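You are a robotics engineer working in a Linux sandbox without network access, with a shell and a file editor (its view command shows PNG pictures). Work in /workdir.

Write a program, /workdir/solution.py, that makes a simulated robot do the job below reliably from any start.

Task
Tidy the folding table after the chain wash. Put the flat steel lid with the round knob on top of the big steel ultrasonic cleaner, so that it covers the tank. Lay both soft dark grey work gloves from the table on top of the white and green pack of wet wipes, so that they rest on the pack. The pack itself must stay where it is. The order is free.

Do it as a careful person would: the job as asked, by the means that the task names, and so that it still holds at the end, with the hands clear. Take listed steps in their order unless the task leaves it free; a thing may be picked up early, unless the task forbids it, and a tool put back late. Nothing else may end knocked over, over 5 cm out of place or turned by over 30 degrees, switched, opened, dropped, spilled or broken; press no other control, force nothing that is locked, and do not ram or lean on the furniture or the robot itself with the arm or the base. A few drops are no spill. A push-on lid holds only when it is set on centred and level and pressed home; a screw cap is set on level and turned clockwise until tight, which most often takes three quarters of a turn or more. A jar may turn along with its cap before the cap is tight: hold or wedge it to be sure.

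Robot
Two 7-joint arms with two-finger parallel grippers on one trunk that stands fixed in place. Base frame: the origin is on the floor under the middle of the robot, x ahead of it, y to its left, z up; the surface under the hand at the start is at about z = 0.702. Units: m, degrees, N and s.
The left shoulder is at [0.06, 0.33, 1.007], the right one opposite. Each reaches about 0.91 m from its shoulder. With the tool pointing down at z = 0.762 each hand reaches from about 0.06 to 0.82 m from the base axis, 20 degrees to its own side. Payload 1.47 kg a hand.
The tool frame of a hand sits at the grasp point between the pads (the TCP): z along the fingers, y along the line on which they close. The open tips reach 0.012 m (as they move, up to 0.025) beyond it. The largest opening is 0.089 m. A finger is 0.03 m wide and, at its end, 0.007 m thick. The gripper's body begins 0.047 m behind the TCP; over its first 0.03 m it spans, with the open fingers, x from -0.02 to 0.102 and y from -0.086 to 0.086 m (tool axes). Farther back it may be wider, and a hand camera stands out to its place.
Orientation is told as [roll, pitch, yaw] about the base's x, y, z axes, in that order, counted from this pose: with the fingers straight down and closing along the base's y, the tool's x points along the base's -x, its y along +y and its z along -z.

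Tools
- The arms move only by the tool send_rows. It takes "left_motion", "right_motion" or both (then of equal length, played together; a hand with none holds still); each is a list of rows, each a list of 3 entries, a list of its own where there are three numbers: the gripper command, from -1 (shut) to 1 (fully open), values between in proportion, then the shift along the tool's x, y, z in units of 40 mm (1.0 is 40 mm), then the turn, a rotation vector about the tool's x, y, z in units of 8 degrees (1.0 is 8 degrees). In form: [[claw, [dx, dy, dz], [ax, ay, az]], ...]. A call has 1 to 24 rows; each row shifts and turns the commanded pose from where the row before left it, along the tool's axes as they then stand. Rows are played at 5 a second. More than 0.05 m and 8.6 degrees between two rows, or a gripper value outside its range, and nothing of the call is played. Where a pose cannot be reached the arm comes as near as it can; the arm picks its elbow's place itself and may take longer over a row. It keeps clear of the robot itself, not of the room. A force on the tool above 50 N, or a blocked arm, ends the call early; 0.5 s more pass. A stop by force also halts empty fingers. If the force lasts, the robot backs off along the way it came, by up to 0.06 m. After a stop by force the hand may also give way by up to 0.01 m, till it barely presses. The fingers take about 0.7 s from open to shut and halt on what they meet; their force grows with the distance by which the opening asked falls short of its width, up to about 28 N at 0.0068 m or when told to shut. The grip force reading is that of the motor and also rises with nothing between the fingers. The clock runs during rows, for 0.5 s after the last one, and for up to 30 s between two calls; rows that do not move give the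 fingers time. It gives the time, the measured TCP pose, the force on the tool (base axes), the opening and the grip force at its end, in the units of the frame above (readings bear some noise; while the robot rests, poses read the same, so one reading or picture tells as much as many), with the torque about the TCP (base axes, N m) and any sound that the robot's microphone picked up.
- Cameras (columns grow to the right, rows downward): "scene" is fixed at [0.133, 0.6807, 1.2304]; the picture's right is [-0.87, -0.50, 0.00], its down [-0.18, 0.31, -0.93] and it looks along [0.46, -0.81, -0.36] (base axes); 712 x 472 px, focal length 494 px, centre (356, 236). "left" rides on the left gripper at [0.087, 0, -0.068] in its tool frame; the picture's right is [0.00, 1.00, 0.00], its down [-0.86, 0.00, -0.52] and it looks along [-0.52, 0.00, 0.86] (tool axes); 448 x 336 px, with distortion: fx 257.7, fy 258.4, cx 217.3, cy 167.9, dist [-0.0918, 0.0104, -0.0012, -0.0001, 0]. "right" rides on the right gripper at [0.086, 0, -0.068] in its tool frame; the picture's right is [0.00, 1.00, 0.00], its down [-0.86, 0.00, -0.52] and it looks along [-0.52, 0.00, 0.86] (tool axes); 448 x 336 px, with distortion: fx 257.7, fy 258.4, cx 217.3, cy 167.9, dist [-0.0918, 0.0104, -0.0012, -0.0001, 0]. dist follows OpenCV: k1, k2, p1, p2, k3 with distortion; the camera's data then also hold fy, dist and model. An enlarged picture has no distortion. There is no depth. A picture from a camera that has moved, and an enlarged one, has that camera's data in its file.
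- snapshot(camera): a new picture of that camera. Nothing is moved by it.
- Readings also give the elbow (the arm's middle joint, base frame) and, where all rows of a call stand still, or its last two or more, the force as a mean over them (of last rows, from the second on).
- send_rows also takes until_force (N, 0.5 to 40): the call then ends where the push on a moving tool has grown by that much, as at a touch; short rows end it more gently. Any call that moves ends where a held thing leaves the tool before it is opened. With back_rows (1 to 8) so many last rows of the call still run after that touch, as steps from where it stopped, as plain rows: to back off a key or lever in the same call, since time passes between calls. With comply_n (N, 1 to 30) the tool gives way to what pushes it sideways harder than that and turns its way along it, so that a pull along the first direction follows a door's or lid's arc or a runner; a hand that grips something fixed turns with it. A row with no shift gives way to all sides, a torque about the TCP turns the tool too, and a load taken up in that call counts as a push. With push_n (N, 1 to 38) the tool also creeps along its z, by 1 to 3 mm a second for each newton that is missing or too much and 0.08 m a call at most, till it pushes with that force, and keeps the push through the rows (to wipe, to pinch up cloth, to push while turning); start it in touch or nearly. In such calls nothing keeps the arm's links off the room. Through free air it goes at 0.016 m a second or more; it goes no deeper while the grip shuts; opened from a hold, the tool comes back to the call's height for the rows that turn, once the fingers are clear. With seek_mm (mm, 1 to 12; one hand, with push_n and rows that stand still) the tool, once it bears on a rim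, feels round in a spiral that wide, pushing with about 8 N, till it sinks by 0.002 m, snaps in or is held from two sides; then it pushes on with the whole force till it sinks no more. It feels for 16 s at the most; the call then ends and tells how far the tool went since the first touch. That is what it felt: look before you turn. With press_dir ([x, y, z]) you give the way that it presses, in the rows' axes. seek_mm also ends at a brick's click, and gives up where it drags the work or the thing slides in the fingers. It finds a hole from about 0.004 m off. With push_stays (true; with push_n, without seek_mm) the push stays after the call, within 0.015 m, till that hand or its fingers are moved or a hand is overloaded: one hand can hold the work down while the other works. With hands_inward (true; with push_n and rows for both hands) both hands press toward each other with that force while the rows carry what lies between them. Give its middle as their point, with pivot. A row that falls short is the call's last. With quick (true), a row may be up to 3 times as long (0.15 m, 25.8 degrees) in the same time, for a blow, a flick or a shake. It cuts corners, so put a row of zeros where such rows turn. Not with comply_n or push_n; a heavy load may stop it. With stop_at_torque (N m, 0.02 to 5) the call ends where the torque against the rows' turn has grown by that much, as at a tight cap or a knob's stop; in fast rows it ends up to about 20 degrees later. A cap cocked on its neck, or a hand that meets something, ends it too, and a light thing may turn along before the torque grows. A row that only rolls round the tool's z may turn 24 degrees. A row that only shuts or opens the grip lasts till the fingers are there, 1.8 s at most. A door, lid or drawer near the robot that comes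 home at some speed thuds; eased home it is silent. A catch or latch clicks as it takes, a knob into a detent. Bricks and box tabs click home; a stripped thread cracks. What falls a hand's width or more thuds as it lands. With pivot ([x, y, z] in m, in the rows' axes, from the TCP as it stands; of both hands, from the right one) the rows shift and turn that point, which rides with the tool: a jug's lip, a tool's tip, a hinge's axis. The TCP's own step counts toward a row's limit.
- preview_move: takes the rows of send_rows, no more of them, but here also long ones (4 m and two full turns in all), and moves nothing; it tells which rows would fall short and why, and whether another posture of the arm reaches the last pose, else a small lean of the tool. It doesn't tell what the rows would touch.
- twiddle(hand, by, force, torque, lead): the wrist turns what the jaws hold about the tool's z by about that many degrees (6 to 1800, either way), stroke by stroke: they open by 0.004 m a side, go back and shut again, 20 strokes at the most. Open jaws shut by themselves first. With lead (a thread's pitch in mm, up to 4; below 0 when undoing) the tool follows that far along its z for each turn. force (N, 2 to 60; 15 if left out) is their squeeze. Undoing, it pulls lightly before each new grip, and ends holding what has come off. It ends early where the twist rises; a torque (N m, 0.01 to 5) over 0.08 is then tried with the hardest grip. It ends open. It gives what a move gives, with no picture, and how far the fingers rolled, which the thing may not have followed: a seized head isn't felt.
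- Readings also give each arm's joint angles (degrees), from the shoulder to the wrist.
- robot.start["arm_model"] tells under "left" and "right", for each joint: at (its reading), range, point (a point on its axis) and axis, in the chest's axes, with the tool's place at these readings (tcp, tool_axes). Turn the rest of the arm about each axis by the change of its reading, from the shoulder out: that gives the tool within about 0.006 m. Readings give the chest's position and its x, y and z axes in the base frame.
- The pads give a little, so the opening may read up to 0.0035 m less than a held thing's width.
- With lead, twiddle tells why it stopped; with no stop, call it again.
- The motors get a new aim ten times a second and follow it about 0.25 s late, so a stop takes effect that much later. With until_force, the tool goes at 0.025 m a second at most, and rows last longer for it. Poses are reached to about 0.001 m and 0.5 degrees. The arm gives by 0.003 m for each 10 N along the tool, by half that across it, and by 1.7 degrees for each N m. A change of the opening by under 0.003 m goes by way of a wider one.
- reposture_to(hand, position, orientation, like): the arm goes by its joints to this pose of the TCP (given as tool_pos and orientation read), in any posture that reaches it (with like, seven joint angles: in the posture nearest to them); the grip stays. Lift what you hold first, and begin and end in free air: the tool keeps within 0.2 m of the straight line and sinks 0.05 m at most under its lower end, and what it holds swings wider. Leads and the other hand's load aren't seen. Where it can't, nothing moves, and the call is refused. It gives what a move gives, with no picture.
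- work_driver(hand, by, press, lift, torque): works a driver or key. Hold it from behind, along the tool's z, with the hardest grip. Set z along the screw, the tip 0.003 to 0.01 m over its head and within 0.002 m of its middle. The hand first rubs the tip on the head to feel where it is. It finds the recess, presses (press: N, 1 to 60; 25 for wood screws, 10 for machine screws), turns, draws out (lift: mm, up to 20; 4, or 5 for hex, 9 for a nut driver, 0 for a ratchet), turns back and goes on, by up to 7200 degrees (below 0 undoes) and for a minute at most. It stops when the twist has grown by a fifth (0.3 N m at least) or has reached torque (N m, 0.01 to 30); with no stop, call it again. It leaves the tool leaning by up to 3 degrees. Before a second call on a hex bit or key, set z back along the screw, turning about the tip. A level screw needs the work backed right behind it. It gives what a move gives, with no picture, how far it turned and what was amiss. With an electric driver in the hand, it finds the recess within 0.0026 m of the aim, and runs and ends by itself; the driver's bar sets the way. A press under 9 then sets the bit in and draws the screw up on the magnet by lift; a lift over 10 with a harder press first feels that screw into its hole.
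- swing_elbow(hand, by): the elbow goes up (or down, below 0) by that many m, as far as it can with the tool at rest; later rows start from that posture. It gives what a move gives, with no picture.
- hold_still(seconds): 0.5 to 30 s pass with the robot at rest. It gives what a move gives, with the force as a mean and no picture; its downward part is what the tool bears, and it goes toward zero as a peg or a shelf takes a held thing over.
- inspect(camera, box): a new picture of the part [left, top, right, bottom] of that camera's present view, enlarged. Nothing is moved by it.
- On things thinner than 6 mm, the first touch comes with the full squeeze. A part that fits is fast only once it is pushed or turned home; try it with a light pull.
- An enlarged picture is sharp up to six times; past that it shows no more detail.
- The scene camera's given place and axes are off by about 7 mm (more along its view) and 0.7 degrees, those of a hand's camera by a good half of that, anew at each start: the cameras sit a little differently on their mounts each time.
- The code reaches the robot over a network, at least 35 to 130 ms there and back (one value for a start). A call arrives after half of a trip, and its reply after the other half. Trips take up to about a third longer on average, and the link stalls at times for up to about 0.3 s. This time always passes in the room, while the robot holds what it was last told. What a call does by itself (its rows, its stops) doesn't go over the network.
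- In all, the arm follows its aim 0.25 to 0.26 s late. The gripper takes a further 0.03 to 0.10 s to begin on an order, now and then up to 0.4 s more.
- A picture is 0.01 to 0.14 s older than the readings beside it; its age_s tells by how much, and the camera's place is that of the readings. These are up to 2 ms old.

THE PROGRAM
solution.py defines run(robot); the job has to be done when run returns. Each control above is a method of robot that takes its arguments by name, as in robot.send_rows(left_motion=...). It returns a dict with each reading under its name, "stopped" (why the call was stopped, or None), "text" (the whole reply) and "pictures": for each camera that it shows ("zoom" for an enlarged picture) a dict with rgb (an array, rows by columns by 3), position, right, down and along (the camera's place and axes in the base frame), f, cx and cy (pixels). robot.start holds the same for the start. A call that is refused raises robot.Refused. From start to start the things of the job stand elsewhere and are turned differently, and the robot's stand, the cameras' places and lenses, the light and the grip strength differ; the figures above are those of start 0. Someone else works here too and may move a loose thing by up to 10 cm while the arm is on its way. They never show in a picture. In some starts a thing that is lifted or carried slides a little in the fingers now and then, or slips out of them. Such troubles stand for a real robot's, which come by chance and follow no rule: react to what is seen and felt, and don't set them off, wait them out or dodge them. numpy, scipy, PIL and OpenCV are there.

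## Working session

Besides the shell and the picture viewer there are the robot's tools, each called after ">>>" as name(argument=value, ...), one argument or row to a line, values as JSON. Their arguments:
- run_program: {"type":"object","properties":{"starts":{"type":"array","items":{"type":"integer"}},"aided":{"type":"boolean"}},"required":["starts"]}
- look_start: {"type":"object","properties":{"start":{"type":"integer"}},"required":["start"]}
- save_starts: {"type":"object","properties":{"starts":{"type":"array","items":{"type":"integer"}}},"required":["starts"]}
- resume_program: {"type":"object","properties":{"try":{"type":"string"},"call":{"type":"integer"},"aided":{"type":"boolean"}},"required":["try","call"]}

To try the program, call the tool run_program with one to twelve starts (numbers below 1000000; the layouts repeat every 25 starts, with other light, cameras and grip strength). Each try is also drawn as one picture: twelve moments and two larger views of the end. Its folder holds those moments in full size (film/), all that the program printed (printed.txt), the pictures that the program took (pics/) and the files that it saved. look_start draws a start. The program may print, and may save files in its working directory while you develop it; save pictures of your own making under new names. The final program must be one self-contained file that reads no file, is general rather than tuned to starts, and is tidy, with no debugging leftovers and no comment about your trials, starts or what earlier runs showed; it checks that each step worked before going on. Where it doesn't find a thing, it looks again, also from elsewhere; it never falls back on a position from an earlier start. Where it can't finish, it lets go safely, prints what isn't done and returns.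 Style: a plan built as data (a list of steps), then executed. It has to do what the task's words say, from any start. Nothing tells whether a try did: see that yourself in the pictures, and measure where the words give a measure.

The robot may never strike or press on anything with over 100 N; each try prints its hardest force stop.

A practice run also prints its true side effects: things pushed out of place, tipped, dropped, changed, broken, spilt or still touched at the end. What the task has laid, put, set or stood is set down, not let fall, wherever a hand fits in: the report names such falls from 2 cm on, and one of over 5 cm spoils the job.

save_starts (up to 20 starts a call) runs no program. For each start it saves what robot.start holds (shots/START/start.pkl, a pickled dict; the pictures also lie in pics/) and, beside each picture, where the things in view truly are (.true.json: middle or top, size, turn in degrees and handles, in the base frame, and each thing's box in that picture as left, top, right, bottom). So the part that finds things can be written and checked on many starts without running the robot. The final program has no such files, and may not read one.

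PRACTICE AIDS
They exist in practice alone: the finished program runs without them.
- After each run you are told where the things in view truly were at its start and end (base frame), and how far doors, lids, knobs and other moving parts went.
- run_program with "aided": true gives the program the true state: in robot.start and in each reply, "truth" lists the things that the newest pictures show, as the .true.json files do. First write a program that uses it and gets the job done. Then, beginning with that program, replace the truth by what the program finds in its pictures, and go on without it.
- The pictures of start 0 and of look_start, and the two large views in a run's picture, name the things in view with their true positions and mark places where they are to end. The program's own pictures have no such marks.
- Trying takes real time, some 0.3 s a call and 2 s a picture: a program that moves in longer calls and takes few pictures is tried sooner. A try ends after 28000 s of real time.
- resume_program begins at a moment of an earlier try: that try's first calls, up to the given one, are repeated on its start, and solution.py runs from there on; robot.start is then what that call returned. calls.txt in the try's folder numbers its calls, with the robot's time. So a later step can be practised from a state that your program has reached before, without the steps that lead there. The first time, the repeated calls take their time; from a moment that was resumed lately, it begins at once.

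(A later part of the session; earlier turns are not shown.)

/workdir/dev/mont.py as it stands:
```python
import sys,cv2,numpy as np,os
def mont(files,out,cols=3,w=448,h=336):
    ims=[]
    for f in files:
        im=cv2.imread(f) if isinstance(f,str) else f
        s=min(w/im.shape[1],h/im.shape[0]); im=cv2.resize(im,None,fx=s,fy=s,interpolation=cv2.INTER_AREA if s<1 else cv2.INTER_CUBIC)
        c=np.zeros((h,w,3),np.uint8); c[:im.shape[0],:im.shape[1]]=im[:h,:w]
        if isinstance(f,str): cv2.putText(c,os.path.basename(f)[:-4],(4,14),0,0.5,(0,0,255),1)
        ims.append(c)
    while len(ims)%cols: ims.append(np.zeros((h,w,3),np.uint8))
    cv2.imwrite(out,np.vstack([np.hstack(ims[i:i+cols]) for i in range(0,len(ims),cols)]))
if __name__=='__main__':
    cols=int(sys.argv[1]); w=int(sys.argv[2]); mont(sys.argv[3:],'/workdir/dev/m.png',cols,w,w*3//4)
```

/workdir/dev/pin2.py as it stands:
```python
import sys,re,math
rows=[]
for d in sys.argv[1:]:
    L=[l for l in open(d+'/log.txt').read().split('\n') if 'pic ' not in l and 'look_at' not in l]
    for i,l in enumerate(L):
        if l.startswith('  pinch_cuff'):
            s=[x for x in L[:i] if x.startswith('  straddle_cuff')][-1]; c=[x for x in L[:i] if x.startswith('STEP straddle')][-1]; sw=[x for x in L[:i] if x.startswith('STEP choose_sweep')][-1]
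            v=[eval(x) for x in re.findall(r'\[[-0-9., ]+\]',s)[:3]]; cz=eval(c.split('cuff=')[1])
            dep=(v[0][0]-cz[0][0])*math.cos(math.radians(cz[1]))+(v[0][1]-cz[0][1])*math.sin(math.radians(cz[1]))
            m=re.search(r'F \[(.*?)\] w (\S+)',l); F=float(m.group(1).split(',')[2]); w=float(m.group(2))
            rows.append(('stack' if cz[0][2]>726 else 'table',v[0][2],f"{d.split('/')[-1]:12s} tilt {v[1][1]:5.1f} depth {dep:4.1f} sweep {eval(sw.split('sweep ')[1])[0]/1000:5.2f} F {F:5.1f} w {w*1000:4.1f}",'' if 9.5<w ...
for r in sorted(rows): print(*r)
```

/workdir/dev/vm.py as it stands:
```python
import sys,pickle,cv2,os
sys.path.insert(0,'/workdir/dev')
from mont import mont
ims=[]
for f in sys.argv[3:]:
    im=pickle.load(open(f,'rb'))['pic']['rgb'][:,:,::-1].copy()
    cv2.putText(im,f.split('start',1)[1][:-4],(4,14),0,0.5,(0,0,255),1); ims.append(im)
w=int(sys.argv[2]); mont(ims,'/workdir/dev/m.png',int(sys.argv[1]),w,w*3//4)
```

>>> run_program(
  starts=[107,7,122,117,132,147],
  aided=true,
)

```text
start 107: the program ran to its end; ended at 229 s after 118 calls; force stops 0; side effects: none; picture: runs/034_start107/film.png
truly, at the start (base frame, m): steel lid middle [0.608, -0.35, 0.716], turned -90.0 degrees; cleaner rim top [0.718, -0.061, 0.964], turned -88.0 degrees; work glove middle [0.506, 0.204, 0.726]; wet wipes pack middle [0.342, 0.034, 0.744], turned -101.0 degrees; work glove middle [0.501, 0.212, 0.71]; wire dipping basket middle [0.655, 0.209, 0.97], turned -90.0 degrees; wipes flap middle [0.351, 0.024, 0.791], turned to -0.0 degrees (shut 0.0, open 150.0); dome lid middle [0.655, 0.209, 0.833], turned -90.0 degrees
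truly, at the end (base frame, m): steel lid middle [0.719, -0.061, 0.969], turned 2.0 degrees; cleaner rim top [0.718, -0.061, 0.964], turned -88.0 degrees; work glove middle [0.38, 0.033, 0.8]; wet wipes pack middle [0.342, 0.034, 0.744], turned -101.0 degrees; work glove middle [0.315, 0.03, 0.809]; wire dipping basket middle [0.655, 0.209, 0.97], turned -90.0 degrees
truly, parts that move: wipes flap turns from 0 (shut) to 150 (open) degrees: -0 at the start, -0 to -0 on the way, -0 at the end; drain valve turns from 0 (shut) to 90 (open) degrees: -0 at the start, -0 to -0 on the way, 0 at the end; time button slides from 0 (shut) to 2 (open) mm: -0 at the start, -0 to -0 on the way, -0 at the end; run button slides from 0 (shut) to 2 (open) mm: -0 at the start, -0 to -0 on the way, -0 at the end; fifteen chain link turns from 0 (shut) to 80 (open) degrees: -0 at the start, -0 to -0 on the way, -0 at the end; seventeen chain link turns from 0 (shut) to 80 (open) degrees: -0 at the start, -0 to -0 on the way, -0 at the end; nineteen chain link turns from 0 (shut) to 80 (open) degrees: -0 at the start, -0 to -0 on the way, -0 at the end; thirteen chain link turns from 0 (shut) to 80 (open) degrees: -0 at the start, -0 to -0 on the way, -0 at the end
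The lid covers the tank and both gloves lie on the pack.

start 7: the program ran to its end; ended at 709 s after 329 calls; force stops 0; side effects: none; picture: runs/034_start7/film.png
truly, at the start (base frame, m): steel lid middle [0.608, -0.35, 0.716], turned -90.0 degrees; cleaner rim top [0.718, -0.061, 0.964], turned -88.0 degrees; work glove middle [0.506, 0.204, 0.726]; wet wipes pack middle [0.342, 0.034, 0.744], turned -101.0 degrees; work glove middle [0.501, 0.212, 0.71]; wipes flap middle [0.351, 0.024, 0.791], turned to -0.0 degrees (shut 0.0, open 150.0); wire dipping basket middle [0.655, 0.209, 0.97], turned -90.0 degrees; dome lid middle [0.655, 0.209, 0.833], turned -90.0 degrees
truly, at the end (base frame, m): steel lid middle [0.718, -0.061, 0.969], turned 2.0 degrees; cleaner rim top [0.718, -0.061, 0.964], turned -88.0 degrees; work glove middle [0.308, 0.028, 0.805]; wet wipes pack middle [0.342, 0.034, 0.744], turned -101.0 degrees; work glove middle [0.383, 0.015, 0.8]; wire dipping basket middle [0.655, 0.209, 0.97], turned -90.0 degrees
truly, parts that move: wipes flap turns from 0 (shut) to 150 (open) degrees: -0 at the start, -0 to -0 on the way, -0 at the end; drain valve turns from 0 (shut) to 90 (open) degrees: -0 at the start, -0 to -0 on the way, 0 at the end; time button slides from 0 (shut) to 2 (open) mm: -0 at the start, -0 to -0 on the way, -0 at the end; run button slides from 0 (shut) to 2 (open) mm: -0 at the start, -0 to -0 on the way, -0 at the end; fifteen chain link turns from 0 (shut) to 80 (open) degrees: -0 at the start, -0 to -0 on the way, -0 at the end; seventeen chain link turns from 0 (shut) to 80 (open) degrees: -0 at the start, -0 to -0 on the way, -0 at the end; nineteen chain link turns from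 0 (shut) to 80 (open) degrees: -0 at the start, -0 to 0.6 on the way, 0.6 at the end; thirteen chain link turns from 0 (shut) to 80 (open) degrees: -0 at the start, -6.1 to -0 on the way, -6.1 at the end
lay both gloves on the pack: the cuff has not arched up between the fingers
lay both gloves on the pack: the cuff has not arched up between the fingers
lay both gloves on the pack: the cuff has not arched up between the fingers
lay both gloves on the pack: the cuff has not arched up between the fingers
lay both gloves on the pack: the cuff has not arched up between the fingers
lay both gloves on the pack: the cuff has not arched up between the fingers
lay both gloves on the pack: while letting go, stopped in row 5 (left hand): the held thing left the tool; the commanded pose is now the measured one
lay both gloves on the pack: the cuff has not arched up between the fingers
lay both gloves on the pack: the cuff has not arched up between the fingers
lay both gloves on the pack: the fingers met something above the cuff
The lid covers the tank and both gloves lie on the pack.

start 122: the program ran to its end; ended at 318 s after 173 calls; force stops 0; side effects: none; picture: runs/034_start122/film.png
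truly, at the start (base frame, m): steel lid middle [0.413, -0.376, 0.716], turned 92.0 degrees; cleaner rim top [0.718, 0.039, 0.964], turned -88.0 degrees; work glove middle [0.506, 0.304, 0.726]; wet wipes pack middle [0.336, 0.112, 0.744], turned 85.0 degrees; work glove middle [0.501, 0.312, 0.71]; wire dipping basket middle [0.655, 0.309, 0.97], turned -90.0 degrees; wipes flap middle [0.326, 0.121, 0.791], turned to -0.0 degrees (shut 0.0, open 150.0); dome lid middle [0.655, 0.309, 0.833], turned -90.0 degrees; hotter button middle [0.596, 0.224, 0.765], slid to -0.0 (shut 0.0, open 0.002); time button middle [0.635, -0.025, 0.802], slid to -0.0 (shut 0.0, open 0.002); heat button middle [0.631, 0.107, 0.802], slid to -0.0 (shut 0.0, open 0.002); length of bicycle chain middle [0.456, -0.1, 0.705], turned 0.0 degrees; run button middle [0.634, 0.012, 0.802], slid to -0.0 (shut 0.0, open 0.002); twenty-four chain link middle [0.469, -0.147, 0.705], turned to -0.0 degrees (shut 0.0, open 80.0); three chain link middle [0.482, -0.1, 0.705], turned to -0.0 degrees (shut 0.0, open 80.0); twenty-three chain link middle [0.482, -0.147, 0.705], turned to 0.0 degrees (shut 0.0, open 80.0)
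truly, at the end (base frame, m): steel lid middle [0.719, 0.039, 0.969], turned -178.0 degrees; cleaner rim top [0.718, 0.039, 0.964], turned -88.0 degrees; work glove middle [0.372, 0.111, 0.799]; wet wipes pack middle [0.336, 0.112, 0.744], turned 85.0 degrees; work glove middle [0.307, 0.104, 0.809]; wire dipping basket middle [0.655, 0.309, 0.97], turned -90.0 degrees; wipes flap middle [0.326, 0.121, 0.791], turned to -0.0 degrees (shut 0.0, open 150.0)
truly, parts that move: wipes flap turns from 0 (shut) to 150 (open) degrees: -0 at the start, -0 to -0 on the way, -0 at the end; hotter button slides from 0 (shut) to 2 (open) mm: -0 at the start, -0 to -0 on the way, -0 at the end; time button slides from 0 (shut) to 2 (open) mm: -0 at the start, -0 to -0 on the way, -0 at the end; heat button slides from 0 (shut) to 2 (open) mm: -0 at the start, -0 to -0 on the way, -0 at the end; run button slides from 0 (shut) to 2 (open) mm: -0 at the start, -0 to -0 on the way, -0 at the end; twenty-four chain link turns from 0 (shut) to 80 (open) degrees: -0 at the start, -0 to -0 on the way, -0 at the end; three chain link turns from 0 (shut) to 80 (open) degrees: -0 at the start, -0 to -0 on the way, -0 at the end; twenty-three chain link turns from 0 (shut) to 80 (open) degrees: 0 at the start, 0 to 0 on the way, 0 at the end
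put the lid on the cleaner: stopped in row 3 (right hand): the held thing left the tool; the commanded pose is now the measured one
put the lid on the cleaner: there is no clear way for the right hand
put the lid on the cleaner: while letting go, stopped in row 1 (right hand): the held thing left the tool; the commanded pose is now the measured one
put the lid on the cleaner: stopped in row 1 (right hand): the held thing left the tool; the commanded pose is now the measured one
The lid covers the tank and both gloves lie on the pack.

start 117: the program ran to its end; ended at 197 s after 104 calls; force stops 0; side effects: none; picture: runs/034_start117/film.png
truly, at the start (base frame, m): steel lid middle [0.494, -0.34, 0.716], turned 92.0 degrees; cleaner rim top [0.718, 0.039, 0.964], turned -88.0 degrees; work glove middle [0.506, 0.304, 0.726]; wet wipes pack middle [0.422, 0.049, 0.744], turned 176.0 degrees; work glove middle [0.501, 0.312, 0.71]; wipes flap middle [0.413, 0.039, 0.791], turned to -0.0 degrees (shut 0.0, open 150.0); wire dipping basket middle [0.655, 0.309, 0.97], turned -90.0 degrees; heat button middle [0.631, 0.107, 0.802], slid to -0.0 (shut 0.0, open 0.002); time button middle [0.635, -0.025, 0.802], slid to -0.0 (shut 0.0, open 0.002); temperature button middle [0.632, 0.069, 0.802], slid to -0.0 (shut 0.0, open 0.002); dome lid middle [0.655, 0.309, 0.833], turned -90.0 degrees; run button middle [0.634, 0.012, 0.802], slid to -0.0 (shut 0.0, open 0.002)
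truly, at the end (base frame, m): steel lid middle [0.719, 0.039, 0.969], turned -178.0 degrees; cleaner rim top [0.718, 0.039, 0.964], turned -88.0 degrees; work glove middle [0.423, 0.01, 0.8]; wet wipes pack middle [0.422, 0.049, 0.744], turned 176.0 degrees; work glove middle [0.415, 0.073, 0.81]; wire dipping basket middle [0.655, 0.309, 0.97], turned -90.0 degrees
truly, parts that move: wipes flap turns from 0 (shut) to 150 (open) degrees: -0 at the start, -0 to -0 on the way, -0 at the end; heat button slides from 0 (shut) to 2 (open) mm: -0 at the start, -0 to -0 on the way, -0 at the end; time button slides from 0 (shut) to 2 (open) mm: -0 at the start, -0 to -0 on the way, -0 at the end; temperature button slides from 0 (shut) to 2 (open) mm: -0 at the start, -0 to -0 on the way, -0 at the end; run button slides from 0 (shut) to 2 (open) mm: -0 at the start, -0 to -0 on the way, -0 at the end; twenty-four chain link turns from 0 (shut) to 80 (open) degrees: -0 at the start, -0 to -0 on the way, -0 at the end; twenty-three chain link turns from 0 (shut) to 80 (open) degrees: 0 at the start, 0 to 0 on the way, 0 at the end; twenty-one chain link turns from 0 (shut) to 80 (open) degrees: 0 at the start, 0 to 0 on the way, 0 at the end
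calibrate the right camera: the views of the lid do not agree
The lid covers the tank and both gloves lie on the pack.

start 132: the program ran to its end; ended at 266 s after 136 calls; force stops 0; side effects: none; picture: runs/034_start132/film.png
truly, at the start (base frame, m): steel lid middle [0.608, -0.349, 0.716], turned -90.0 degrees; cleaner rim top [0.718, -0.061, 0.964], turned -88.0 degrees; work glove middle [0.506, 0.204, 0.726]; wet wipes pack middle [0.342, 0.034, 0.744], turned -101.0 degrees; work glove middle [0.501, 0.212, 0.71]; wipes flap middle [0.351, 0.024, 0.791], turned to -0.0 degrees (shut 0.0, open 150.0); wire dipping basket middle [0.655, 0.209, 0.97], turned -90.0 degrees; time button middle [0.635, -0.125, 0.802], slid to -0.0 (shut 0.0, open 0.002); run button middle [0.634, -0.088, 0.802], slid to -0.0 (shut 0.0, open 0.002); temperature button middle [0.632, -0.031, 0.802], slid to -0.0 (shut 0.0, open 0.002); heat button middle [0.631, 0.007, 0.802], slid to -0.0 (shut 0.0, open 0.002); length of bicycle chain middle [0.456, -0.2, 0.705], turned 0.0 degrees; three chain link middle [0.482, -0.2, 0.705], turned to -0.0 degrees (shut 0.0, open 80.0)
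truly, at the end (base frame, m): steel lid middle [0.719, -0.061, 0.969], turned 2.0 degrees; cleaner rim top [0.718, -0.061, 0.964], turned -88.0 degrees; work glove middle [0.372, 0.019, 0.8]; wet wipes pack middle [0.342, 0.034, 0.744], turned -101.0 degrees; work glove middle [0.314, 0.028, 0.812]; wire dipping basket middle [0.655, 0.209, 0.97], turned -90.0 degrees
truly, parts that move: wipes flap turns from 0 (shut) to 150 (open) degrees: -0 at the start, -0 to -0 on the way, -0 at the end; time button slides from 0 (shut) to 2 (open) mm: -0 at the start, -0 to -0 on the way, -0 at the end; run button slides from 0 (shut) to 2 (open) mm: -0 at the start, -0 to -0 on the way, -0 at the end; temperature button slides from 0 (shut) to 2 (open) mm: -0 at the start, -0 to -0 on the way, -0 at the end; heat button slides from 0 (shut) to 2 (open) mm: -0 at the start, -0 to -0 on the way, -0 at the end; three chain link turns from 0 (shut) to 80 (open) degrees: -0 at the start, -0 to -0 on the way, -0 at the end; drain valve turns from 0 (shut) to 90 (open) degrees: -0 at the start, -0 to -0 on the way, 0 at the end; seventeen chain link turns from 0 (shut) to 80 (open) degrees: -0 at the start, -0 to -0 on the way, -0 at the end
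lay both gloves on the pack: the cuff has not arched up between the fingers
The lid covers the tank and both gloves lie on the pack.

start 147: the program ran to its end; ended at 270 s after 136 calls; force stops 0; side effects: none; picture: runs/034_start147/film.png
truly, at the start (base frame, m): steel lid middle [0.413, -0.376, 0.716], turned 92.0 degrees; cleaner rim top [0.718, 0.039, 0.964], turned -88.0 degrees; work glove middle [0.506, 0.304, 0.726]; wet wipes pack middle [0.336, 0.112, 0.744], turned 85.0 degrees; work glove middle [0.501, 0.312, 0.71]; wipes flap middle [0.326, 0.121, 0.791], turned to -0.0 degrees (shut 0.0, open 150.0); wire dipping basket middle [0.655, 0.309, 0.97], turned -90.0 degrees
truly, at the end (base frame, m): steel lid middle [0.719, 0.038, 0.969], turned -178.0 degrees; cleaner rim top [0.718, 0.039, 0.964], turned -88.0 degrees; work glove middle [0.365, 0.11, 0.799]; wet wipes pack middle [0.336, 0.112, 0.744], turned 85.0 degrees; work glove middle [0.303, 0.113, 0.81]; wire dipping basket middle [0.655, 0.309, 0.97], turned -90.0 degrees; wipes flap middle [0.326, 0.121, 0.791], turned to -0.0 degrees (shut 0.0, open 150.0)
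truly, parts that move: wipes flap turns from 0 (shut) to 150 (open) degrees: -0 at the start, -0 to -0 on the way, -0 at the end; twenty-four chain link turns from 0 (shut) to 80 (open) degrees: -0 at the start, -0 to -0 on the way, -0 at the end; twenty-three chain link turns from 0 (shut) to 80 (open) degrees: 0 at the start, 0 to 0 on the way, 0 at the end; twenty-one chain link turns from 0 (shut) to 80 (open) degrees: 0 at the start, 0 to 0 on the way, 0 at the end; nineteen chain link turns from 0 (shut) to 80 (open) degrees: -0 at the start, -0 to -0 on the way, -0 at the end; three chain link turns from 0 (shut) to 80 (open) degrees: -0 at the start, -0 to -0 on the way, -0 at the end; five chain link turns from 0 (shut) to 80 (open) degrees: -0 at the start, -0 to -0 on the way, -0 at the end; fifteen chain link turns from 0 (shut) to 80 (open) degrees: -0 at the start, -0 to -0 on the way, -0 at the end
put the lid on the cleaner: the lid is not where it was
lay both gloves on the pack: the cuff has not arched up between the fingers
The lid covers the tank and both gloves lie on the pack.
```

```bash
cd /workdir/dev; python pin2.py ../runs/034_* | sort -k3,3 -s | cut -c1-100; cd ..; grep -vE "pic |look_at" runs/034_start7/log.txt | sed -n '/STEP find_pot/,$p' | grep -E "STEP find_glove|choose_drag|  pinch_cuff|recover (9|10|11|12) |STEP lay" | sed -E 's/^  (pinch_cuff|recover) [0-9]+ t [0-9.]+/  \1/; s/\[-?0\.[0-9], /[/' | cut -c1-180
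```

```text
stack 732.4 034_start107 tilt   8.7 depth 29.8 sweep -1.00 F  -0.1 w 12.8 
table 714.4 034_start107 tilt   0.0 depth 35.8 sweep -1.00 F   4.8 w 12.5 
stack 732.0 034_start117 tilt   8.8 depth 27.2 sweep -1.00 F  -0.1 w 12.6 
table 714.7 034_start117 tilt  -0.1 depth 36.2 sweep -1.00 F   2.8 w 12.7 
stack 732.2 034_start122 tilt   8.9 depth 30.5 sweep -1.00 F   0.0 w 14.0 
table 714.3 034_start122 tilt  -0.1 depth 35.9 sweep -1.00 F   2.1 w 14.1 
stack 733.1 034_start132 tilt   9.0 depth 31.1 sweep  1.00 F  -1.5 w 12.8 
table 714.4 034_start132 tilt  -0.1 depth 34.6 sweep  1.00 F   2.2 w 13.7 
table 714.5 034_start132 tilt   0.3 depth 35.3 sweep -1.00 F   1.5 w 19.0 BAD
stack 734.2 034_start147 tilt   8.9 depth 31.0 sweep  1.00 F   0.5 w 12.0 
stack 734.4 034_start147 tilt   9.3 depth 31.4 sweep -1.00 F  10.7 w  3.5 BAD
table 714.3 034_start147 tilt   0.1 depth 34.9 sweep  1.00 F   2.6 w 12.6 
stack 726.7 034_start7   tilt   9.0 depth 30.9 sweep  1.00 F   3.5 w  7.7 BAD
stack 729.0 034_start7   tilt   9.0 depth 30.9 sweep -1.00 F   1.4 w  6.7 BAD
stack 732.9 034_start7   tilt   8.9 depth 33.3 sweep  1.00 F   6.1 w  6.3 BAD
stack 733.2 034_start7   tilt   8.8 depth 31.1 sweep  1.00 F  -0.4 w  0.0 BAD
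stack 733.3 034_start7   tilt   9.0 depth 31.3 sweep  1.00 F   5.0 w  6.5 BAD
stack 733.7 034_start7   tilt   8.9 depth 31.7 sweep  0.75 F   4.1 w  6.8 BAD
stack 734.1 034_start7   tilt   9.0 depth 30.9 sweep -1.00 F   7.1 w  7.1 BAD
stack 736.1 034_start7   tilt   8.9 depth 30.7 sweep  1.00 F   6.2 w  6.0 BAD
table 714.2 034_start7   tilt   0.0 depth 35.8 sweep -0.50 F   0.1 w 12.4 
table 714.5 034_start7   tilt  -0.3 depth 36.5 sweep -1.00 F   2.7 w 12.5 
STEP find_glove cuff=([493.8, 100.1, 734.0], 81.9, 0.0)
STEP choose_drag [([500.9, 149.6, 758.3], 81.9, 0.0), [14.4, -119.1, 0.0]]
STEP find_glove cuff=([513.1, -16.4, 735.0], 89.8, 0.0)
  pinch_cuff [552.4, 10.3, 752.5] [8.8, -90.2] F [-0.6, -0.2, 6.2] w 0.006  [('gl', [545, 81, 736], 0.784), ('gl', [515, 95, 724], 0.75)]
  recover [512.5, 16.7, 747.7] [9.1, -90.2] F [0.3, -0.6, -0.3] w 0.0887  [('gl', [516, 90, 726], 0.737), ('gl', [496, 103, 710], 0.72)]
STEP find_glove cuff=([525.5, -13.5, 734.8], 93.8, 0.0)
  pinch_cuff [554.1, 17.1, 749.2] [8.8, -85.8] F [0.3, 0.6, 4.1] w 0.0068  [('gl', [536, 87, 732], 0.769), ('gl', [498, 102, 713], 0.729)]
  recover [522.3, 17.9, 747.0] [9.0, -86.1] F [-0.5, -0.1, 0.3] w 0.0889  [('gl', [515, 91, 726], 0.737), ('gl', [493, 107, 710], 0.72)]
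STEP find_glove cuff=([523.9, -12.0, 734.0], 93.6, 0.0)
  pinch_cuff [485.7, 12.0, 750.8] [9.0, -86.4] F [1.9, -0.7, 7.1] w 0.0071  [('gl', [494, 84, 739], 0.779), ('gl', [482, 109, 710], 0.723)]
  recover [519.6, 21.0, 745.6] [9.1, -86.6] F [0.5, -0.4, -0.3] w 0.0887  [('gl', [503, 93, 726], 0.737), ('gl', [484, 111, 710], 0.72)]
STEP find_glove cuff=([518.5, -9.0, 734.9], 97.1, 0.0)
  pinch_cuff [554.8, 24.2, 749.2] [8.7, -83.0] F [-0.6, -0.3, 5.0] w 0.0065  [('gl', [535, 92, 733], 0.777), ('gl', [489, 111, 710], 0.72)]
  recover [511.1, 22.3, 746.0] [9.0, -82.9] F [-0.2, 0.0, 0.4] w 0.0889  [('gl', [503, 95, 726], 0.738), ('gl', [482, 117, 710], 0.72)]
STEP find_glove cuff=([512.7, -6.6, 735.2], 93.8, 0.0)
  pinch_cuff [550.4, 25.8, 748.4] [8.7, -86.1] F [-0.5, -0.4, 6.1] w 0.0063  [('gl', [534, 91, 734], 0.782), ('gl', [488, 116, 710], 0.72)]
  recover [509.7, 27.8, 744.1] [8.6, -86.3] F [0.2, 0.9, -0.2] w 0.0887  [('gl', [504, 97, 725], 0.738), ('gl', [482, 122, 710], 0.72)]
STEP find_glove cuff=([512.8, -4.8, 732.7], 93.3, 0.0)
  pinch_cuff [548.8, 26.7, 745.4] [8.7, -87.0] F [-0.8, -0.1, -0.4] w 0.0  [('gl', [548, 112, 721], 0.748), ('gl', [483, 125, 710], 0.72)]
STEP find_glove cuff=([583.9, 10.4, 717.2], 109.4, 21.0)
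STEP choose_drag [([567.5, 57.2, 748.1], 109.4, 0.0), [-58.6, -68.3, 0.0]]
STEP find_glove cuff=([532.7, -50.5, 731.3], 100.2, 0.0)
  pinch_cuff [490.1, -29.0, 741.8] [8.7, -79.7] F [0.5, 0.2, 1.4] w 0.0067  [('gl', [513, 39, 723], 0.746)]
  recover [526.2, -20.5, 740.6] [9.0, -80.0] F [0.6, -0.8, 0.2] w 0.0886  [('gl', [528, 45, 722], 0.743), ('gl', [492, 105, 710], 0.72)]
STEP find_glove cuff=([571.7, -50.6, 712.8], 112.8, 10.8)
STEP choose_drag [([552.7, -5.2, 745.9], 112.8, 0.0), [-46.1, -19.4, 0.0]]
STEP find_glove cuff=([504.6, -68.9, 730.4], 86.8, 0.0)
  pinch_cuff [544.4, -42.6, 740.6] [8.7, -93.1] F [-1.7, -1.0, 3.5] w 0.0077  [('gl', [561, 25, 716], 0.738), ('gl', [493, 99, 710], 0.72)]
  recover [506.5, -37.9, 739.2] [9.0, -93.0] F [-0.2, 0.1, -1.2] w 0.0887  [('gl', [553, 27, 715], 0.733), ('gl', [491, 101, 710], 0.72)]
STEP find_glove cuff=([445.6, 7.4, 718.2], 67.6, 0.0)
STEP choose_drag [([464.7, 53.7, 742.4], -22.4, 0.0), [27.7, -11.4, 0.0]]
STEP find_glove cuff=([473.8, -6.8, 714.9], 74.9, 0.0)
STEP choose_drag [([486.8, 41.4, 739.2], 74.9, 0.0), [-90.0, 0.0]]
STEP find_glove cuff=([478.6, -93.6, 717.3], 78.1, 0.0)
STEP find_glove cuff=([478.8, -93.6, 716.8], 78.5, 0.0)
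STEP choose_drag [([488.8, -44.6, 741.1], 78.5, 0.0), [-53.6, -107.4, 0.0]]
STEP find_glove cuff=([427.6, -199.7, 716.3], 80.6, 0.0)
  pinch_cuff [414.6, -160.3, 727.1] [0.0, -99.4] F [1.2, 0.0, 0.1] w 0.0124  [('gl', [551, -132, 714], 0.737), ('gl', [437, -96, 714], 0.737)]
STEP lay_glove
STEP find_glove cuff=([583.7, -177.2, 717.1], 122.4, 0.0)
STEP choose_drag [([556.9, -135.0, 741.4], 77.4, 0.0), [-42.2, -26.8, 0.0]]
STEP find_glove cuff=([546.7, -199.6, 719.1], 121.8, 0.0)
  pinch_cuff [493.5, -187.0, 727.4] [-0.1, -62.2] F [0.5, 0.1, 2.7] w 0.0125  [('gl', [467, -129, 723], 0.744)]
STEP lay_glove
```

```bash
cd /workdir; grep -vE "pic " runs/034_start122/log.txt | sed -n '/STEP grasp_lid/,/STEP seat_lid/p' | cut -c1-200 | sed 's/the commanded pose.*//' | head -50; grep -B8 TROUBLE runs/034_start117/log.txt | cut -c1-170
```

```text
STEP grasp_lid lid=([412.1, -375.2, 710.0], 1.2, 0.4)
  carry_lid 3 t 45.7 [409.5, -372.3, 778.6] [-0.5, 24.1, 136.3] F [0.0, 0.2, 0.4] w 0.0004 stopped in row 3 (right hand): the held thing left the tool; 
TROUBLE carry_lid stopped in row 3 (right hand): the held thing left the tool; 
  recover 6 t 49.6 [409.3, -371.3, 899.0] [-0.6, 24.1, 136.3] F [0.2, -0.4, 0.2] w 0.0004  
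STEP recover
  lid_is_seated>view_of_tank>look_at 13 t 53.6 [591.8, 3.6, 1144.4] [-0.1, 41.8, -165.2] F [-0.2, 0.1, 0.2] w 0.0889  
STEP lid_is_seated lid=([412.1, -375.2, 710.0], 1.2, 0.4) False
  find_lid>search>look_at 12 t 62.3 [353.5, -376.4, 1064.3] [0.1, 21.9, 180.0] F [-0.5, -0.4, -0.6] w 0.0889  
  find_lid>look_at>travel 2 t 64.4 [354.4, -377.8, 996.6] [-0.1, 20.8, 179.9] F [-0.6, 0.4, -0.2] w 0.0889  
STEP find_lid lid=([413.2, -377.1, 710.2], 0.5, 0.2)
STEP choose_knob_grip [([-2.8, 2.8, 28.0], -45.0, 24.0), ([716.9, 37.7, 964.7], 91.5, 0.0)]
  grasp_lid>travel 7 t 66.8 [410.7, -372.9, 798.6] [0.0, 24.4, 135.7] F [0.3, -0.5, 0.4] w 0.055  
  grasp_lid 2 t 68.4 [410.6, -373.0, 772.1] [0.5, 24.2, 135.9] F [0.9, -0.7, -0.4] w 0.055  
  grasp_lid 12 t 71.4 [409.9, -373.7, 739.1] [0.1, 24.1, 135.6] F [0.3, 0.8, 0.0] w 0.055  
  grasp_lid 4 t 73.5 [410.3, -373.4, 740.4] [0.0, 24.1, 135.6] F [1.1, 0.5, 3.2] w 0.0238  [('lid', [414, -377, 716], 91.0, 0)]
STEP grasp_lid lid=([413.1, -375.6, 710.3], 0.5, 0.3)
  carry_lid 3 t 74.7 [410.2, -373.3, 779.4] [0.1, 24.0, 135.5] F [0.8, -1.0, -2.3] w 0.0238  [('lid', [414, -377, 755], 91.0, 0)]
  carry_lid 6 t 76.8 [408.3, -373.1, 929.6] [0.0, 24.1, 135.5] F [0.0, 0.1, -0.6] w 0.0001  thud [('lid', [414, -374, 716], 91.0, 0)]
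TROUBLE carry_lid there is no clear way for the right hand
  recover 7 t 79.7 [408.6, -373.0, 929.4] [0.1, 24.1, 135.6] F [0.4, 0.7, 0.1] w 0.0001 stopped in row 1 (right hand): the held thing left the tool; 
TROUBLE recover stopped in row 1 (right hand): the held thing left the tool; 
  recover 7 t 83.9 [408.7, -373.1, 1049.6] [0.0, 24.1, 135.6] F [1.0, -0.1, -0.3] w 0.0001  
STEP recover
  lid_is_seated>view_of_tank>look_at 11 t 87.0 [591.2, 5.8, 1143.4] [0.1, 41.9, -164.8] F [1.2, -0.2, -0.9] w 0.0889  
STEP lid_is_seated lid=([413.1, -375.6, 710.3], 0.5, 0.3) False
  find_lid>search>look_at 12 t 95.0 [351.1, -378.1, 1064.9] [-0.3, 21.8, 179.8] F [-0.7, 1.0, -0.3] w 0.0889  
  find_lid>look_at>travel 2 t 96.9 [356.9, -372.6, 996.4] [0.5, 21.1, -179.9] F [0.8, -0.2, -0.5] w 0.0889  
STEP find_lid lid=([413.7, -374.7, 711.0], 0.3, 0.4)
STEP choose_knob_grip [([-2.8, 2.8, 28.0], -45.0, 24.0), ([716.9, 37.7, 964.7], 91.5, 0.0)]
  grasp_lid>travel 7 t 99.4 [409.1, -371.7, 799.1] [0.0, 24.1, 135.2] F [-1.0, -0.7, 0.2] w 0.0545  
  grasp_lid 2 t 100.7 [410.6, -370.6, 773.5] [0.3, 24.5, 135.3] F [0.4, -0.1, 0.0] w 0.0545  
  grasp_lid 12 t 103.7 [411.1, -370.1, 737.8] [0.0, 24.1, 135.3] F [0.0, 0.3, 0.0] w 0.0545  
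  grasp_lid 4 t 105.7 [411.7, -369.4, 740.1] [-0.1, 24.1, 135.3] F [-2.6, 1.0, 7.6] w 0.0237  [('lid', [416, -374, 716], 91.0, 0)]
STEP grasp_lid lid=([413.6, -373.2, 710.1], 0.2, 0.4)
  carry_lid 3 t 106.9 [410.4, -370.5, 778.0] [0.0, 24.2, 135.2] F [0.0, -0.2, 0.4] w 0.0243  [('lid', [414, -373, 719], 90.0, 1)]
  carry_lid 6 t 108.3 [410.6, -370.3, 778.1] [0.0, 24.2, 135.2] F [0.0, 0.4, 0.6] w 0.0 stopped in row 1 (right hand): the held thing left the tool; 
TROUBLE carry_lid stopped in row 1 (right hand): the held thing left the tool; 
  recover 6 t 112.2 [410.5, -370.4, 897.8] [-0.1, 24.2, 135.2] F [-1.2, -0.1, 0.5] w 0.0  
STEP recover
  lid_is_seated>view_of_tank>look_at 13 t 115.6 [592.3, 3.2, 1143.4] [-0.3, 41.8, -165.5] F [0.2, -0.3, 0.0] w 0.0887  
STEP lid_is_seated lid=([413.6, -373.2, 710.1], 0.2, 0.4) False
  find_lid>search>look_at 12 t 124.0 [353.5, -374.4, 1065.6] [0.3, 21.8, -179.4] F [-0.5, -0.6, 0.2] w 0.0887  
  find_lid>look_at>travel 2 t 125.9 [357.0, -374.6, 996.9] [0.0, 21.2, 179.9] F [0.0, 0.4, -0.6] w 0.0887  
STEP find_lid lid=([413.1, -374.2, 710.8], -0.1, 0.2)
STEP choose_knob_grip [([-2.8, 2.8, 28.0], -45.0, 24.0), ([716.9, 37.7, 964.7], 91.5, 0.0)]
  grasp_lid>travel 7 t 128.5 [409.2, -370.7, 798.3] [0.0, 23.9, 134.8] F [0.2, 0.1, 0.5] w 0.0547  
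  grasp_lid 2 t 129.8 [410.5, -370.3, 774.6] [0.3, 24.6, 135.0] F [-0.5, 0.2, 0.0] w 0.0547  
  grasp_lid 13 t 133.0 [410.3, -368.2, 737.2] [0.0, 24.2, 135.0] F [-0.4, 0.0, -0.2] w 0.0547  
  grasp_lid 4 t 135.1 [411.3, -368.3, 739.4] [-0.3, 24.3, 135.1] F [1.8, 0.2, 4.1] w 0.0234  [('lid', [417, -374, 716], 90.0, 0)]
STEP grasp_lid lid=([412.9, -373.0, 710.3], -0.0, 0.2)
  park>travel 2 t 7.7 [329.4, 400.2, 1129.5] [0.2, 14.9, 180.0] F [-0.4, 0.3, 0.4] w 0.0889  
  pic 2 calibrate_right_camera>search 
  calibrate_right_camera>look_at>travel 8 t 10.8 [462.5, -325.1, 1035.0] [0.0, 5.1, -50.3] F [1.1, 0.2, 1.2] w 0.0891  
  pic 3 calibrate_right_camera>look_at 
  calibrate_right_camera>look_at>travel 12 t 13.9 [471.5, -366.1, 1036.1] [0.2, 15.0, -129.6] F [0.3, -0.5, 0.6] w 0.0891  
  pic 4 calibrate_right_camera>look_at 
  calibrate_right_camera>look_at>travel 12 t 17.0 [392.7, -296.7, 1019.5] [-0.2, 30.0, 149.8] F [-0.5, 0.0, 0.8] w 0.0891  
  pic 5 calibrate_right_camera>look_at 
TROUBLE calibrate_right_camera the views of the lid do not agree
```

```bash
cd /workdir; for s in 107 7 122 132 147; do echo == $s; sed -n '/STEP find_pot/,$p' runs/034_start$s/log.txt | awk '/STEP lay_glove/{exit} {print}' | grep -E "choose_drag|make_room 2?[0-9] |pinch_cuff 11|STEP find_glove" | grep -vE "make_room [34] " | sed -E 's/ t [0-9.]+ / /; s/\[-?0\.[0-9], /[/; s/stopped.*the c//' | cut -c1-170 | head -9; done; cd dev; python vm.py 4 336 $(for s in 107 7 132 147; do ls /workdir/runs/034_start$s/v*find_glove.pkl | sed -n 6p; done) $(for s in 107 7 132 147; do ls /workdir/runs/034_start$s/v*straddle*.pkl | sed -n 1p; done)
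```

```text
== 107
STEP find_glove cuff=([493.3, 99.0, 735.6], 81.9, 0.0)
STEP choose_drag [([500.3, 148.5, 759.9], 81.9, 0.0), [14.4, -119.1, 0.0]]
  make_room 24 [515.5, 40.3, 752.1] [0.3, -98.0] F [-0.6, 2.2, 4.4] w 0.0  [('gl', [512, 100, 726], 0.74), ('gl', [507, 112, 709], 0.72)]
  make_room 2 [516.5, 27.9, 753.9] [-0.1, -98.2] F [-1.2, 2.4, 3.5] w 0.0  [('gl', [513, 87, 726], 0.739), ('gl', [508, 98, 709], 0.72)]
STEP find_glove cuff=([515.5, -18.6, 736.9], 90.8, 0.0)
  pinch_cuff 11 [476.1, 9.7, 745.4] [9.0, -89.2] F [0.4, 0.0, -0.1] w 0.0128  [('gl', [487, 84, 733], 0.761), ('gl', [499, 98, 710], 0.72)]
== 7
STEP find_glove cuff=([493.8, 100.1, 734.0], 81.9, 0.0)
STEP choose_drag [([500.9, 149.6, 758.3], 81.9, 0.0), [14.4, -119.1, 0.0]]
  make_room 20 [501.6, 149.4, 757.3] [-0.1, -98.1] F [0.4, -1.0, 1.9] w 0.0002 stopped in row 12 (left hand): the force on the tool changed by as much as was asked; the  
  make_room 24 [516.2, 43.4, 751.8] [0.1, -97.9] F [-1.2, 3.0, 4.8] w 0.0002  [('gl', [512, 100, 727], 0.741), ('gl', [507, 112, 709], 0.72)]
  make_room 2 [514.8, 29.8, 754.2] [0.1, -98.0] F [-0.6, 2.0, 3.0] w 0.0002  [('gl', [512, 86, 726], 0.739), ('gl', [507, 97, 709], 0.72)]
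STEP find_glove cuff=([513.1, -16.4, 735.0], 89.8, 0.0)
  pinch_cuff 11 [552.4, 10.3, 752.5] [8.8, -90.2] F [-0.6, -0.2, 6.2] w 0.006  [('gl', [545, 81, 736], 0.784), ('gl', [515, 95, 724], 0.75)]
STEP find_glove cuff=([525.5, -13.5, 734.8], 93.8, 0.0)
  pinch_cuff 11 [554.1, 17.1, 749.2] [8.8, -85.8] F [0.3, 0.6, 4.1] w 0.0068  [('gl', [536, 87, 732], 0.769), ('gl', [498, 102, 713], 0.729)]
== 122
STEP find_glove cuff=([492.3, 199.4, 734.4], 81.5, 0.0)
STEP choose_drag [([499.7, 248.9, 758.7], 81.5, 0.0), [13.6, -119.2, 0.0]]
  make_room 20 [499.2, 249.3, 757.0] [-0.1, -98.3] F [-0.3, -0.1, 1.3] w 0.0 stopped in row 13 (left hand): the force on the tool changed by as much as was asked; the  
  make_room 24 [512.6, 142.0, 752.4] [0.1, -98.1] F [0.0, 2.6, 4.2] w 0.0  [('gl', [512, 200, 726], 0.739), ('gl', [507, 211, 709], 0.72)]
  make_room 2 [512.3, 129.7, 754.0] [0.0, -98.4] F [-0.3, 2.1, 3.8] w 0.0  [('gl', [512, 187, 726], 0.739), ('gl', [507, 198, 709], 0.72)]
STEP find_glove cuff=([513.5, 82.2, 735.0], 90.0, 0.0)
  pinch_cuff 11 [474.8, 110.8, 744.0] [8.9, -90.2] F [0.8, 1.1, 0.0] w 0.014  [('gl', [481, 186, 733], 0.76), ('gl', [483, 199, 710], 0.72)]
== 132
STEP find_glove cuff=([493.2, 100.8, 735.9], 81.6, 0.0)
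STEP choose_drag [([500.6, 150.3, 760.2], 81.6, 0.0), [13.7, -119.2, 0.0]]
  make_room 20 [499.7, 149.6, 757.0] [0.0, -98.1] F [0.3, 0.3, 0.6] w 0.0 stopped in row 13 (left hand): the force on the tool changed by as much as was asked; the  
  make_room 24 [513.7, 43.0, 751.8] [0.2, -97.8] F [-0.8, 3.2, 4.5] w 0.0  [('gl', [512, 100, 727], 0.74), ('gl', [507, 111, 709], 0.72)]
  make_room 2 [512.5, 29.8, 754.3] [-0.2, -98.2] F [0.2, 2.1, 3.3] w 0.0  [('gl', [512, 86, 726], 0.739), ('gl', [507, 97, 709], 0.72)]
STEP find_glove cuff=([514.7, -17.0, 736.1], 90.4, 0.0)
  pinch_cuff 11 [553.2, 12.9, 745.1] [9.0, -89.6] F [-0.1, 0.4, -1.5] w 0.0128  [('gl', [535, 83, 733], 0.758), ('gl', [508, 96, 710], 0.72)]
== 147
STEP find_glove cuff=([494.1, 199.1, 735.0], 81.7, 0.0)
STEP choose_drag [([501.3, 248.6, 759.3], 81.7, 0.0), [14.0, -119.2, 0.0]]
  make_room 21 [502.6, 248.5, 756.9] [-0.3, -98.5] F [-0.5, 0.5, 0.8] w 0.0001 stopped in row 15 (left hand): the force on the tool changed by as much as was asked; the  
  make_room 24 [516.4, 140.9, 752.0] [-0.1, -98.3] F [-0.8, 3.5, 4.3] w 0.0001  [('gl', [512, 199, 727], 0.74), ('gl', [507, 210, 709], 0.72)]
  make_room 2 [516.0, 129.8, 753.7] [-0.1, -98.4] F [-0.2, 1.7, 3.6] w 0.0001  [('gl', [512, 187, 726], 0.739), ('gl', [508, 198, 709], 0.72)]
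STEP find_glove cuff=([516.5, 81.1, 736.0], 90.6, 0.0)
  pinch_cuff 11 [479.2, 107.6, 753.3] [9.0, -89.1] F [-0.2, -0.4, 10.7] w 0.0035  [('gl', [485, 182, 742], 0.783), ('gl', [488, 198, 709], 0.72)]
STEP find_glove cuff=([511.4, 84.8, 736.7], 92.7, 0.0)
  pinch_cuff 11 [548.5, 115.5, 747.6] [9.0, -87.7] F [0.3, 0.9, 0.5] w 0.012  [('gl', [531, 188, 733], 0.759), ('gl', [506, 198, 710], 0.72)]
```

View /workdir/dev/m.png

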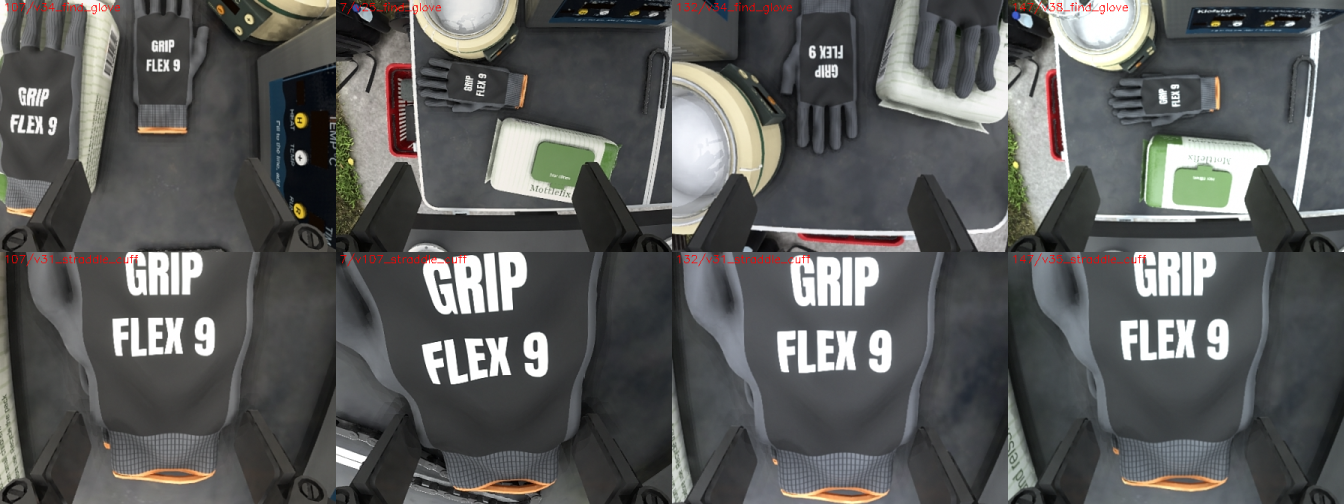

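```bash
cd /workdir/dev; cat px.py; cat px1.py px2.py; echo; grep -n "" ../runs/034_start7/calls.txt | awk -F'[: ]+' '{print}' | sed -n '76,92p' | cut -c1-110
```

```text
def setup9(robot):
    R=_Rob(robot); j=Job(R); a=j.left
    j.rim=Pose.level(.718,-.061,.964,92); j.pot=Pose.level(.652,.208,.812,0); j.pack=Pose.level(.438,-.069,.792,-6)
    j.glove=Pose.level(.495,.21,.7185,86)
    return j,a
def quick(j,a):
    v=j.look_at(a,j.glove.out([-.045,0,0]),j.glove.yaw,.23,2)
    g=[g for g in match_gloves(v) if not j.on_pack(g)][0]
    g=Pose(v.eye+(g.at-v.eye)*(.7185-v.eye[2])/(g.at[2]-v.eye[2]),g.axes); j.glove=g
    c=Pose(g.out([-CUFF_TO_PRINT,0,0]),g.axes); j.cuff=match_trim(v,c) or c
def gl(a): return min([t for t in a.reading['truth'] if t['name']=='work glove'],key=lambda t:t['centre'][2],default={'top_z':0,'centre':[0,0,0]})
OP=[0.08, 0.072, 0.064, 0.056, 0.046, 0.035, 0.024, 0.012, 0, 0, 0]
def cycle(j,a,tilt,turn,bias,h,sink=0,depth=0,home=(.47,.15,85),pic=False,push=0,aside=0):
    quick(j,a); c=j.cuff; ax=c.axes@lean(turn,tilt); tips=c.out([CUFF_DEPTH+depth,aside,0]); tips[2]=TABLE_Z+h+.011*math.sin(math.radians(abs(tilt)))
    G=Pose(tips-tip_reach(FULL_OPENING)*ax[:,2],ax); a.opening=FULL_OPENING
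    a.move(G.shifted(.03*UP),step=.025); a.move(G.shifted(.012*UP),step=.01); t=a.feel(G,force=2.5,step=.0015); s=a.pose; dz=s.at[2]-G.at[2]
    a.play([s.shifted(s.axes@[0,bias*(FULL_OPENING-max(o,.012))/2,tip_reach(FULL_OPENING)-tip_reach(o)+sink*min(1,(FULL_OPENING-o)/.035)]) for o in OP],OP,**({'push_n':push} if push else {}))
    w0,F,top=a.width,a.reading['left_ft_force'][2],gl(a)['top_z']
    if pic: a.look()
    P=a.pose; w1=-1; hang=0
    try:
        if not .009<w0<.0165 or F>8: raise Trouble('bad')
        a.move(P.shifted(.06*UP),step=.02); w1=a.width; g=gl(a); hang=(round(g['centre'][2]*1000-a.pose.at[2]*1000),round(g['top_z']*1000-a.pose.at[2]*1000))
        B=Pose(np.r_[home[:2],P.at[2]+.005],lean(home[2]+turn,tilt)); a.move(B.shifted(.03*UP),B,step=.02) if w1>.007 else a.move(P.shifted(.004*UP),step=.02)
    except Trouble as e: hang=str(e)[:20]
    log('CYC',_N[0],'tilt',tilt,'turn',turn,'bias',bias,'dep',depth,aside,'T' if t else '-','z %.1f>%.1f'%(s.at[2]*1000,P.at[2]*1000),'F',F,'w',w0,w1,'top',top,hang)
    j.glove=Pose.level(*(a.pose.at+.07*heading(a.pose.yaw-turn))[:2],.7185,a.pose.yaw-turn)
    a.release(FULL_OPENING); a.move(a.pose.shifted(.05*UP),step=.02)
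def run(robot):
    j,a=setup9(robot); rng=np.random.default_rng(0)
    for depth,tilt,(turn,bias,aside) in product((.006,.011,.016),(0,-5,5,10),((0,-1,0),(0,0,.003),(-5,-1,-.003),(5,0,0))):
        cycle(j,a,tilt,turn,bias,-.005,depth=depth,aside=aside)
HOME=np.array([.43,.115])
def see(j,a,near):
    v=j.look_at(a,near.out([-.045,0,0]),near.yaw,.23,2); g=match_gloves(v)[0]
    g=Pose(v.eye+(g.at-v.eye)*(.735-v.eye[2])/(g.at[2]-v.eye[2]),g.axes)
    c=Pose(g.out([-CUFF_TO_PRINT,0,0]),g.axes); return g,match_trim(v,c) or c
def drag(j,a,c,shift):
    P=Pose(c.out([.05,0,0])-tip_reach(0)*-UP,lean(c.yaw,0)); a.grip(0); j.travel(a,P.shifted(.015*UP),step=.025); a.feel(P.shifted(-.012*UP),force=2,step=.001)
    h=a.pose; a.play([h,h,*a.path([h.shifted(shift)],.005)],push_n=5); a.move(a.pose.shifted(.05*UP),step=.02)
def test(j,a,c,tz,tilt,depth,prof,bias):
    up,sink,lag={'A':(0,0,0),'B':(0,0,1),'C':(.003,.005,1),'D':(0,.003,1)}[prof]
    ax=c.axes@lean(0,tilt); tips=c.out([depth,0,0]); tips[2]=tz+up+.011*math.sin(math.radians(abs(tilt)))
    G=Pose(tips-tip_reach(FULL_OPENING)*ax[:,2],ax); j.travel(a,G.shifted(.025*UP),step=.025); t=a.feel(G,force=2.5,step=.002); s=a.pose
    O=OP if prof=='A' else [.083,.078,.073,.068,.063,.057,.05,.042,.033,.023,.012,0,0,0]; L=([FULL_OPENING]*lag+O)[:len(O)]
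    a.play([s.shifted(s.axes@[0,bias*(FULL_OPENING-max(o,.012))/2,tip_reach(FULL_OPENING)-tip_reach(o)+sink*np.clip((.08-o)/.025,0,1)]) for o in L],O)
    gs=lambda: sorted([t for t in a.reading['truth'] if t['name']=='work glove'],key=lambda t:-t['top_z'])
    w0,F=a.width,a.reading['left_ft_force'][2]; P=a.pose; tops=[round(x['top_z']*1000) for x in gs()]
    a.move(P.shifted(.045*UP),step=.02); w1=a.width; after=[round(x['top_z']*1000) for x in gs()]
    log('CYC',(tz,tilt,depth,prof),bias,'T%.0f'%((s.at[2]-G.at[2])*1000) if t else '-','F',F,'w',w0,w1,tops,after)
    low=[x for x in gs() if x['centre'][2]<.716]; B=Pose(np.r_[s.at[:2],P.at[2]+.004],s.axes)
    if low:
        C=np.array(low[0]['corners']); m=C[np.argsort(C[:,1])[:2]].mean(0); d=bearing(C.mean(0)-m)+2
        B=Pose(np.r_[(m+(depth-.008)*heading(d)+.003*heading(d-90))[:2],.748],lean(d,tilt)); a.move(B.shifted(.04*UP),step=.02)
    a.feel(B,force=2.5); near=Pose.level(*(a.pose.at+.065*heading(a.pose.yaw))[:2],.735,a.pose.yaw)
    a.release(FULL_OPENING); a.move(a.pose.shifted(.05*UP),step=.02); return near
def run(robot):
    j,a=setup9(robot); near=Pose.level(.507,.2,.735,81.5); a.mount=np.array([-1.8,3.0,2.1,-9.5,-3.6,8.4])/1000
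    for k in range(N):
        try:
            g,c=see(j,a,near); d=np.r_[HOME-c.at[:2],0]
            if np.linalg.norm(d)>.03: drag(j,a,c,d); g,c=see(j,a,g.shifted(d))
            near=g; near=test(j,a,c,*V[(k//2)%len(V)],(-1,1)[k%2])
        except Exception as e: log('X',k,repr(e)[:80]); return

76:76 137.6 s send_rows
77:77 139.8 s hold_still
78:78 142.6 s send_rows
79:79 144.4 s send_rows
80:80 147.7 s send_rows
81:81 147.8 s snapshot
82:82 150.0 s snapshot
83:83 153.0 s send_rows
84:84 153.1 s snapshot
85:85 157.7 s send_rows
86:86 157.8 s snapshot
87:87 161.2 s send_rows
88:88 161.3 s snapshot
89:89 165.8 s send_rows
90:90 168.7 s send_rows
91:91 168.8 s snapshot
92:92 170.8 s send_rows
```

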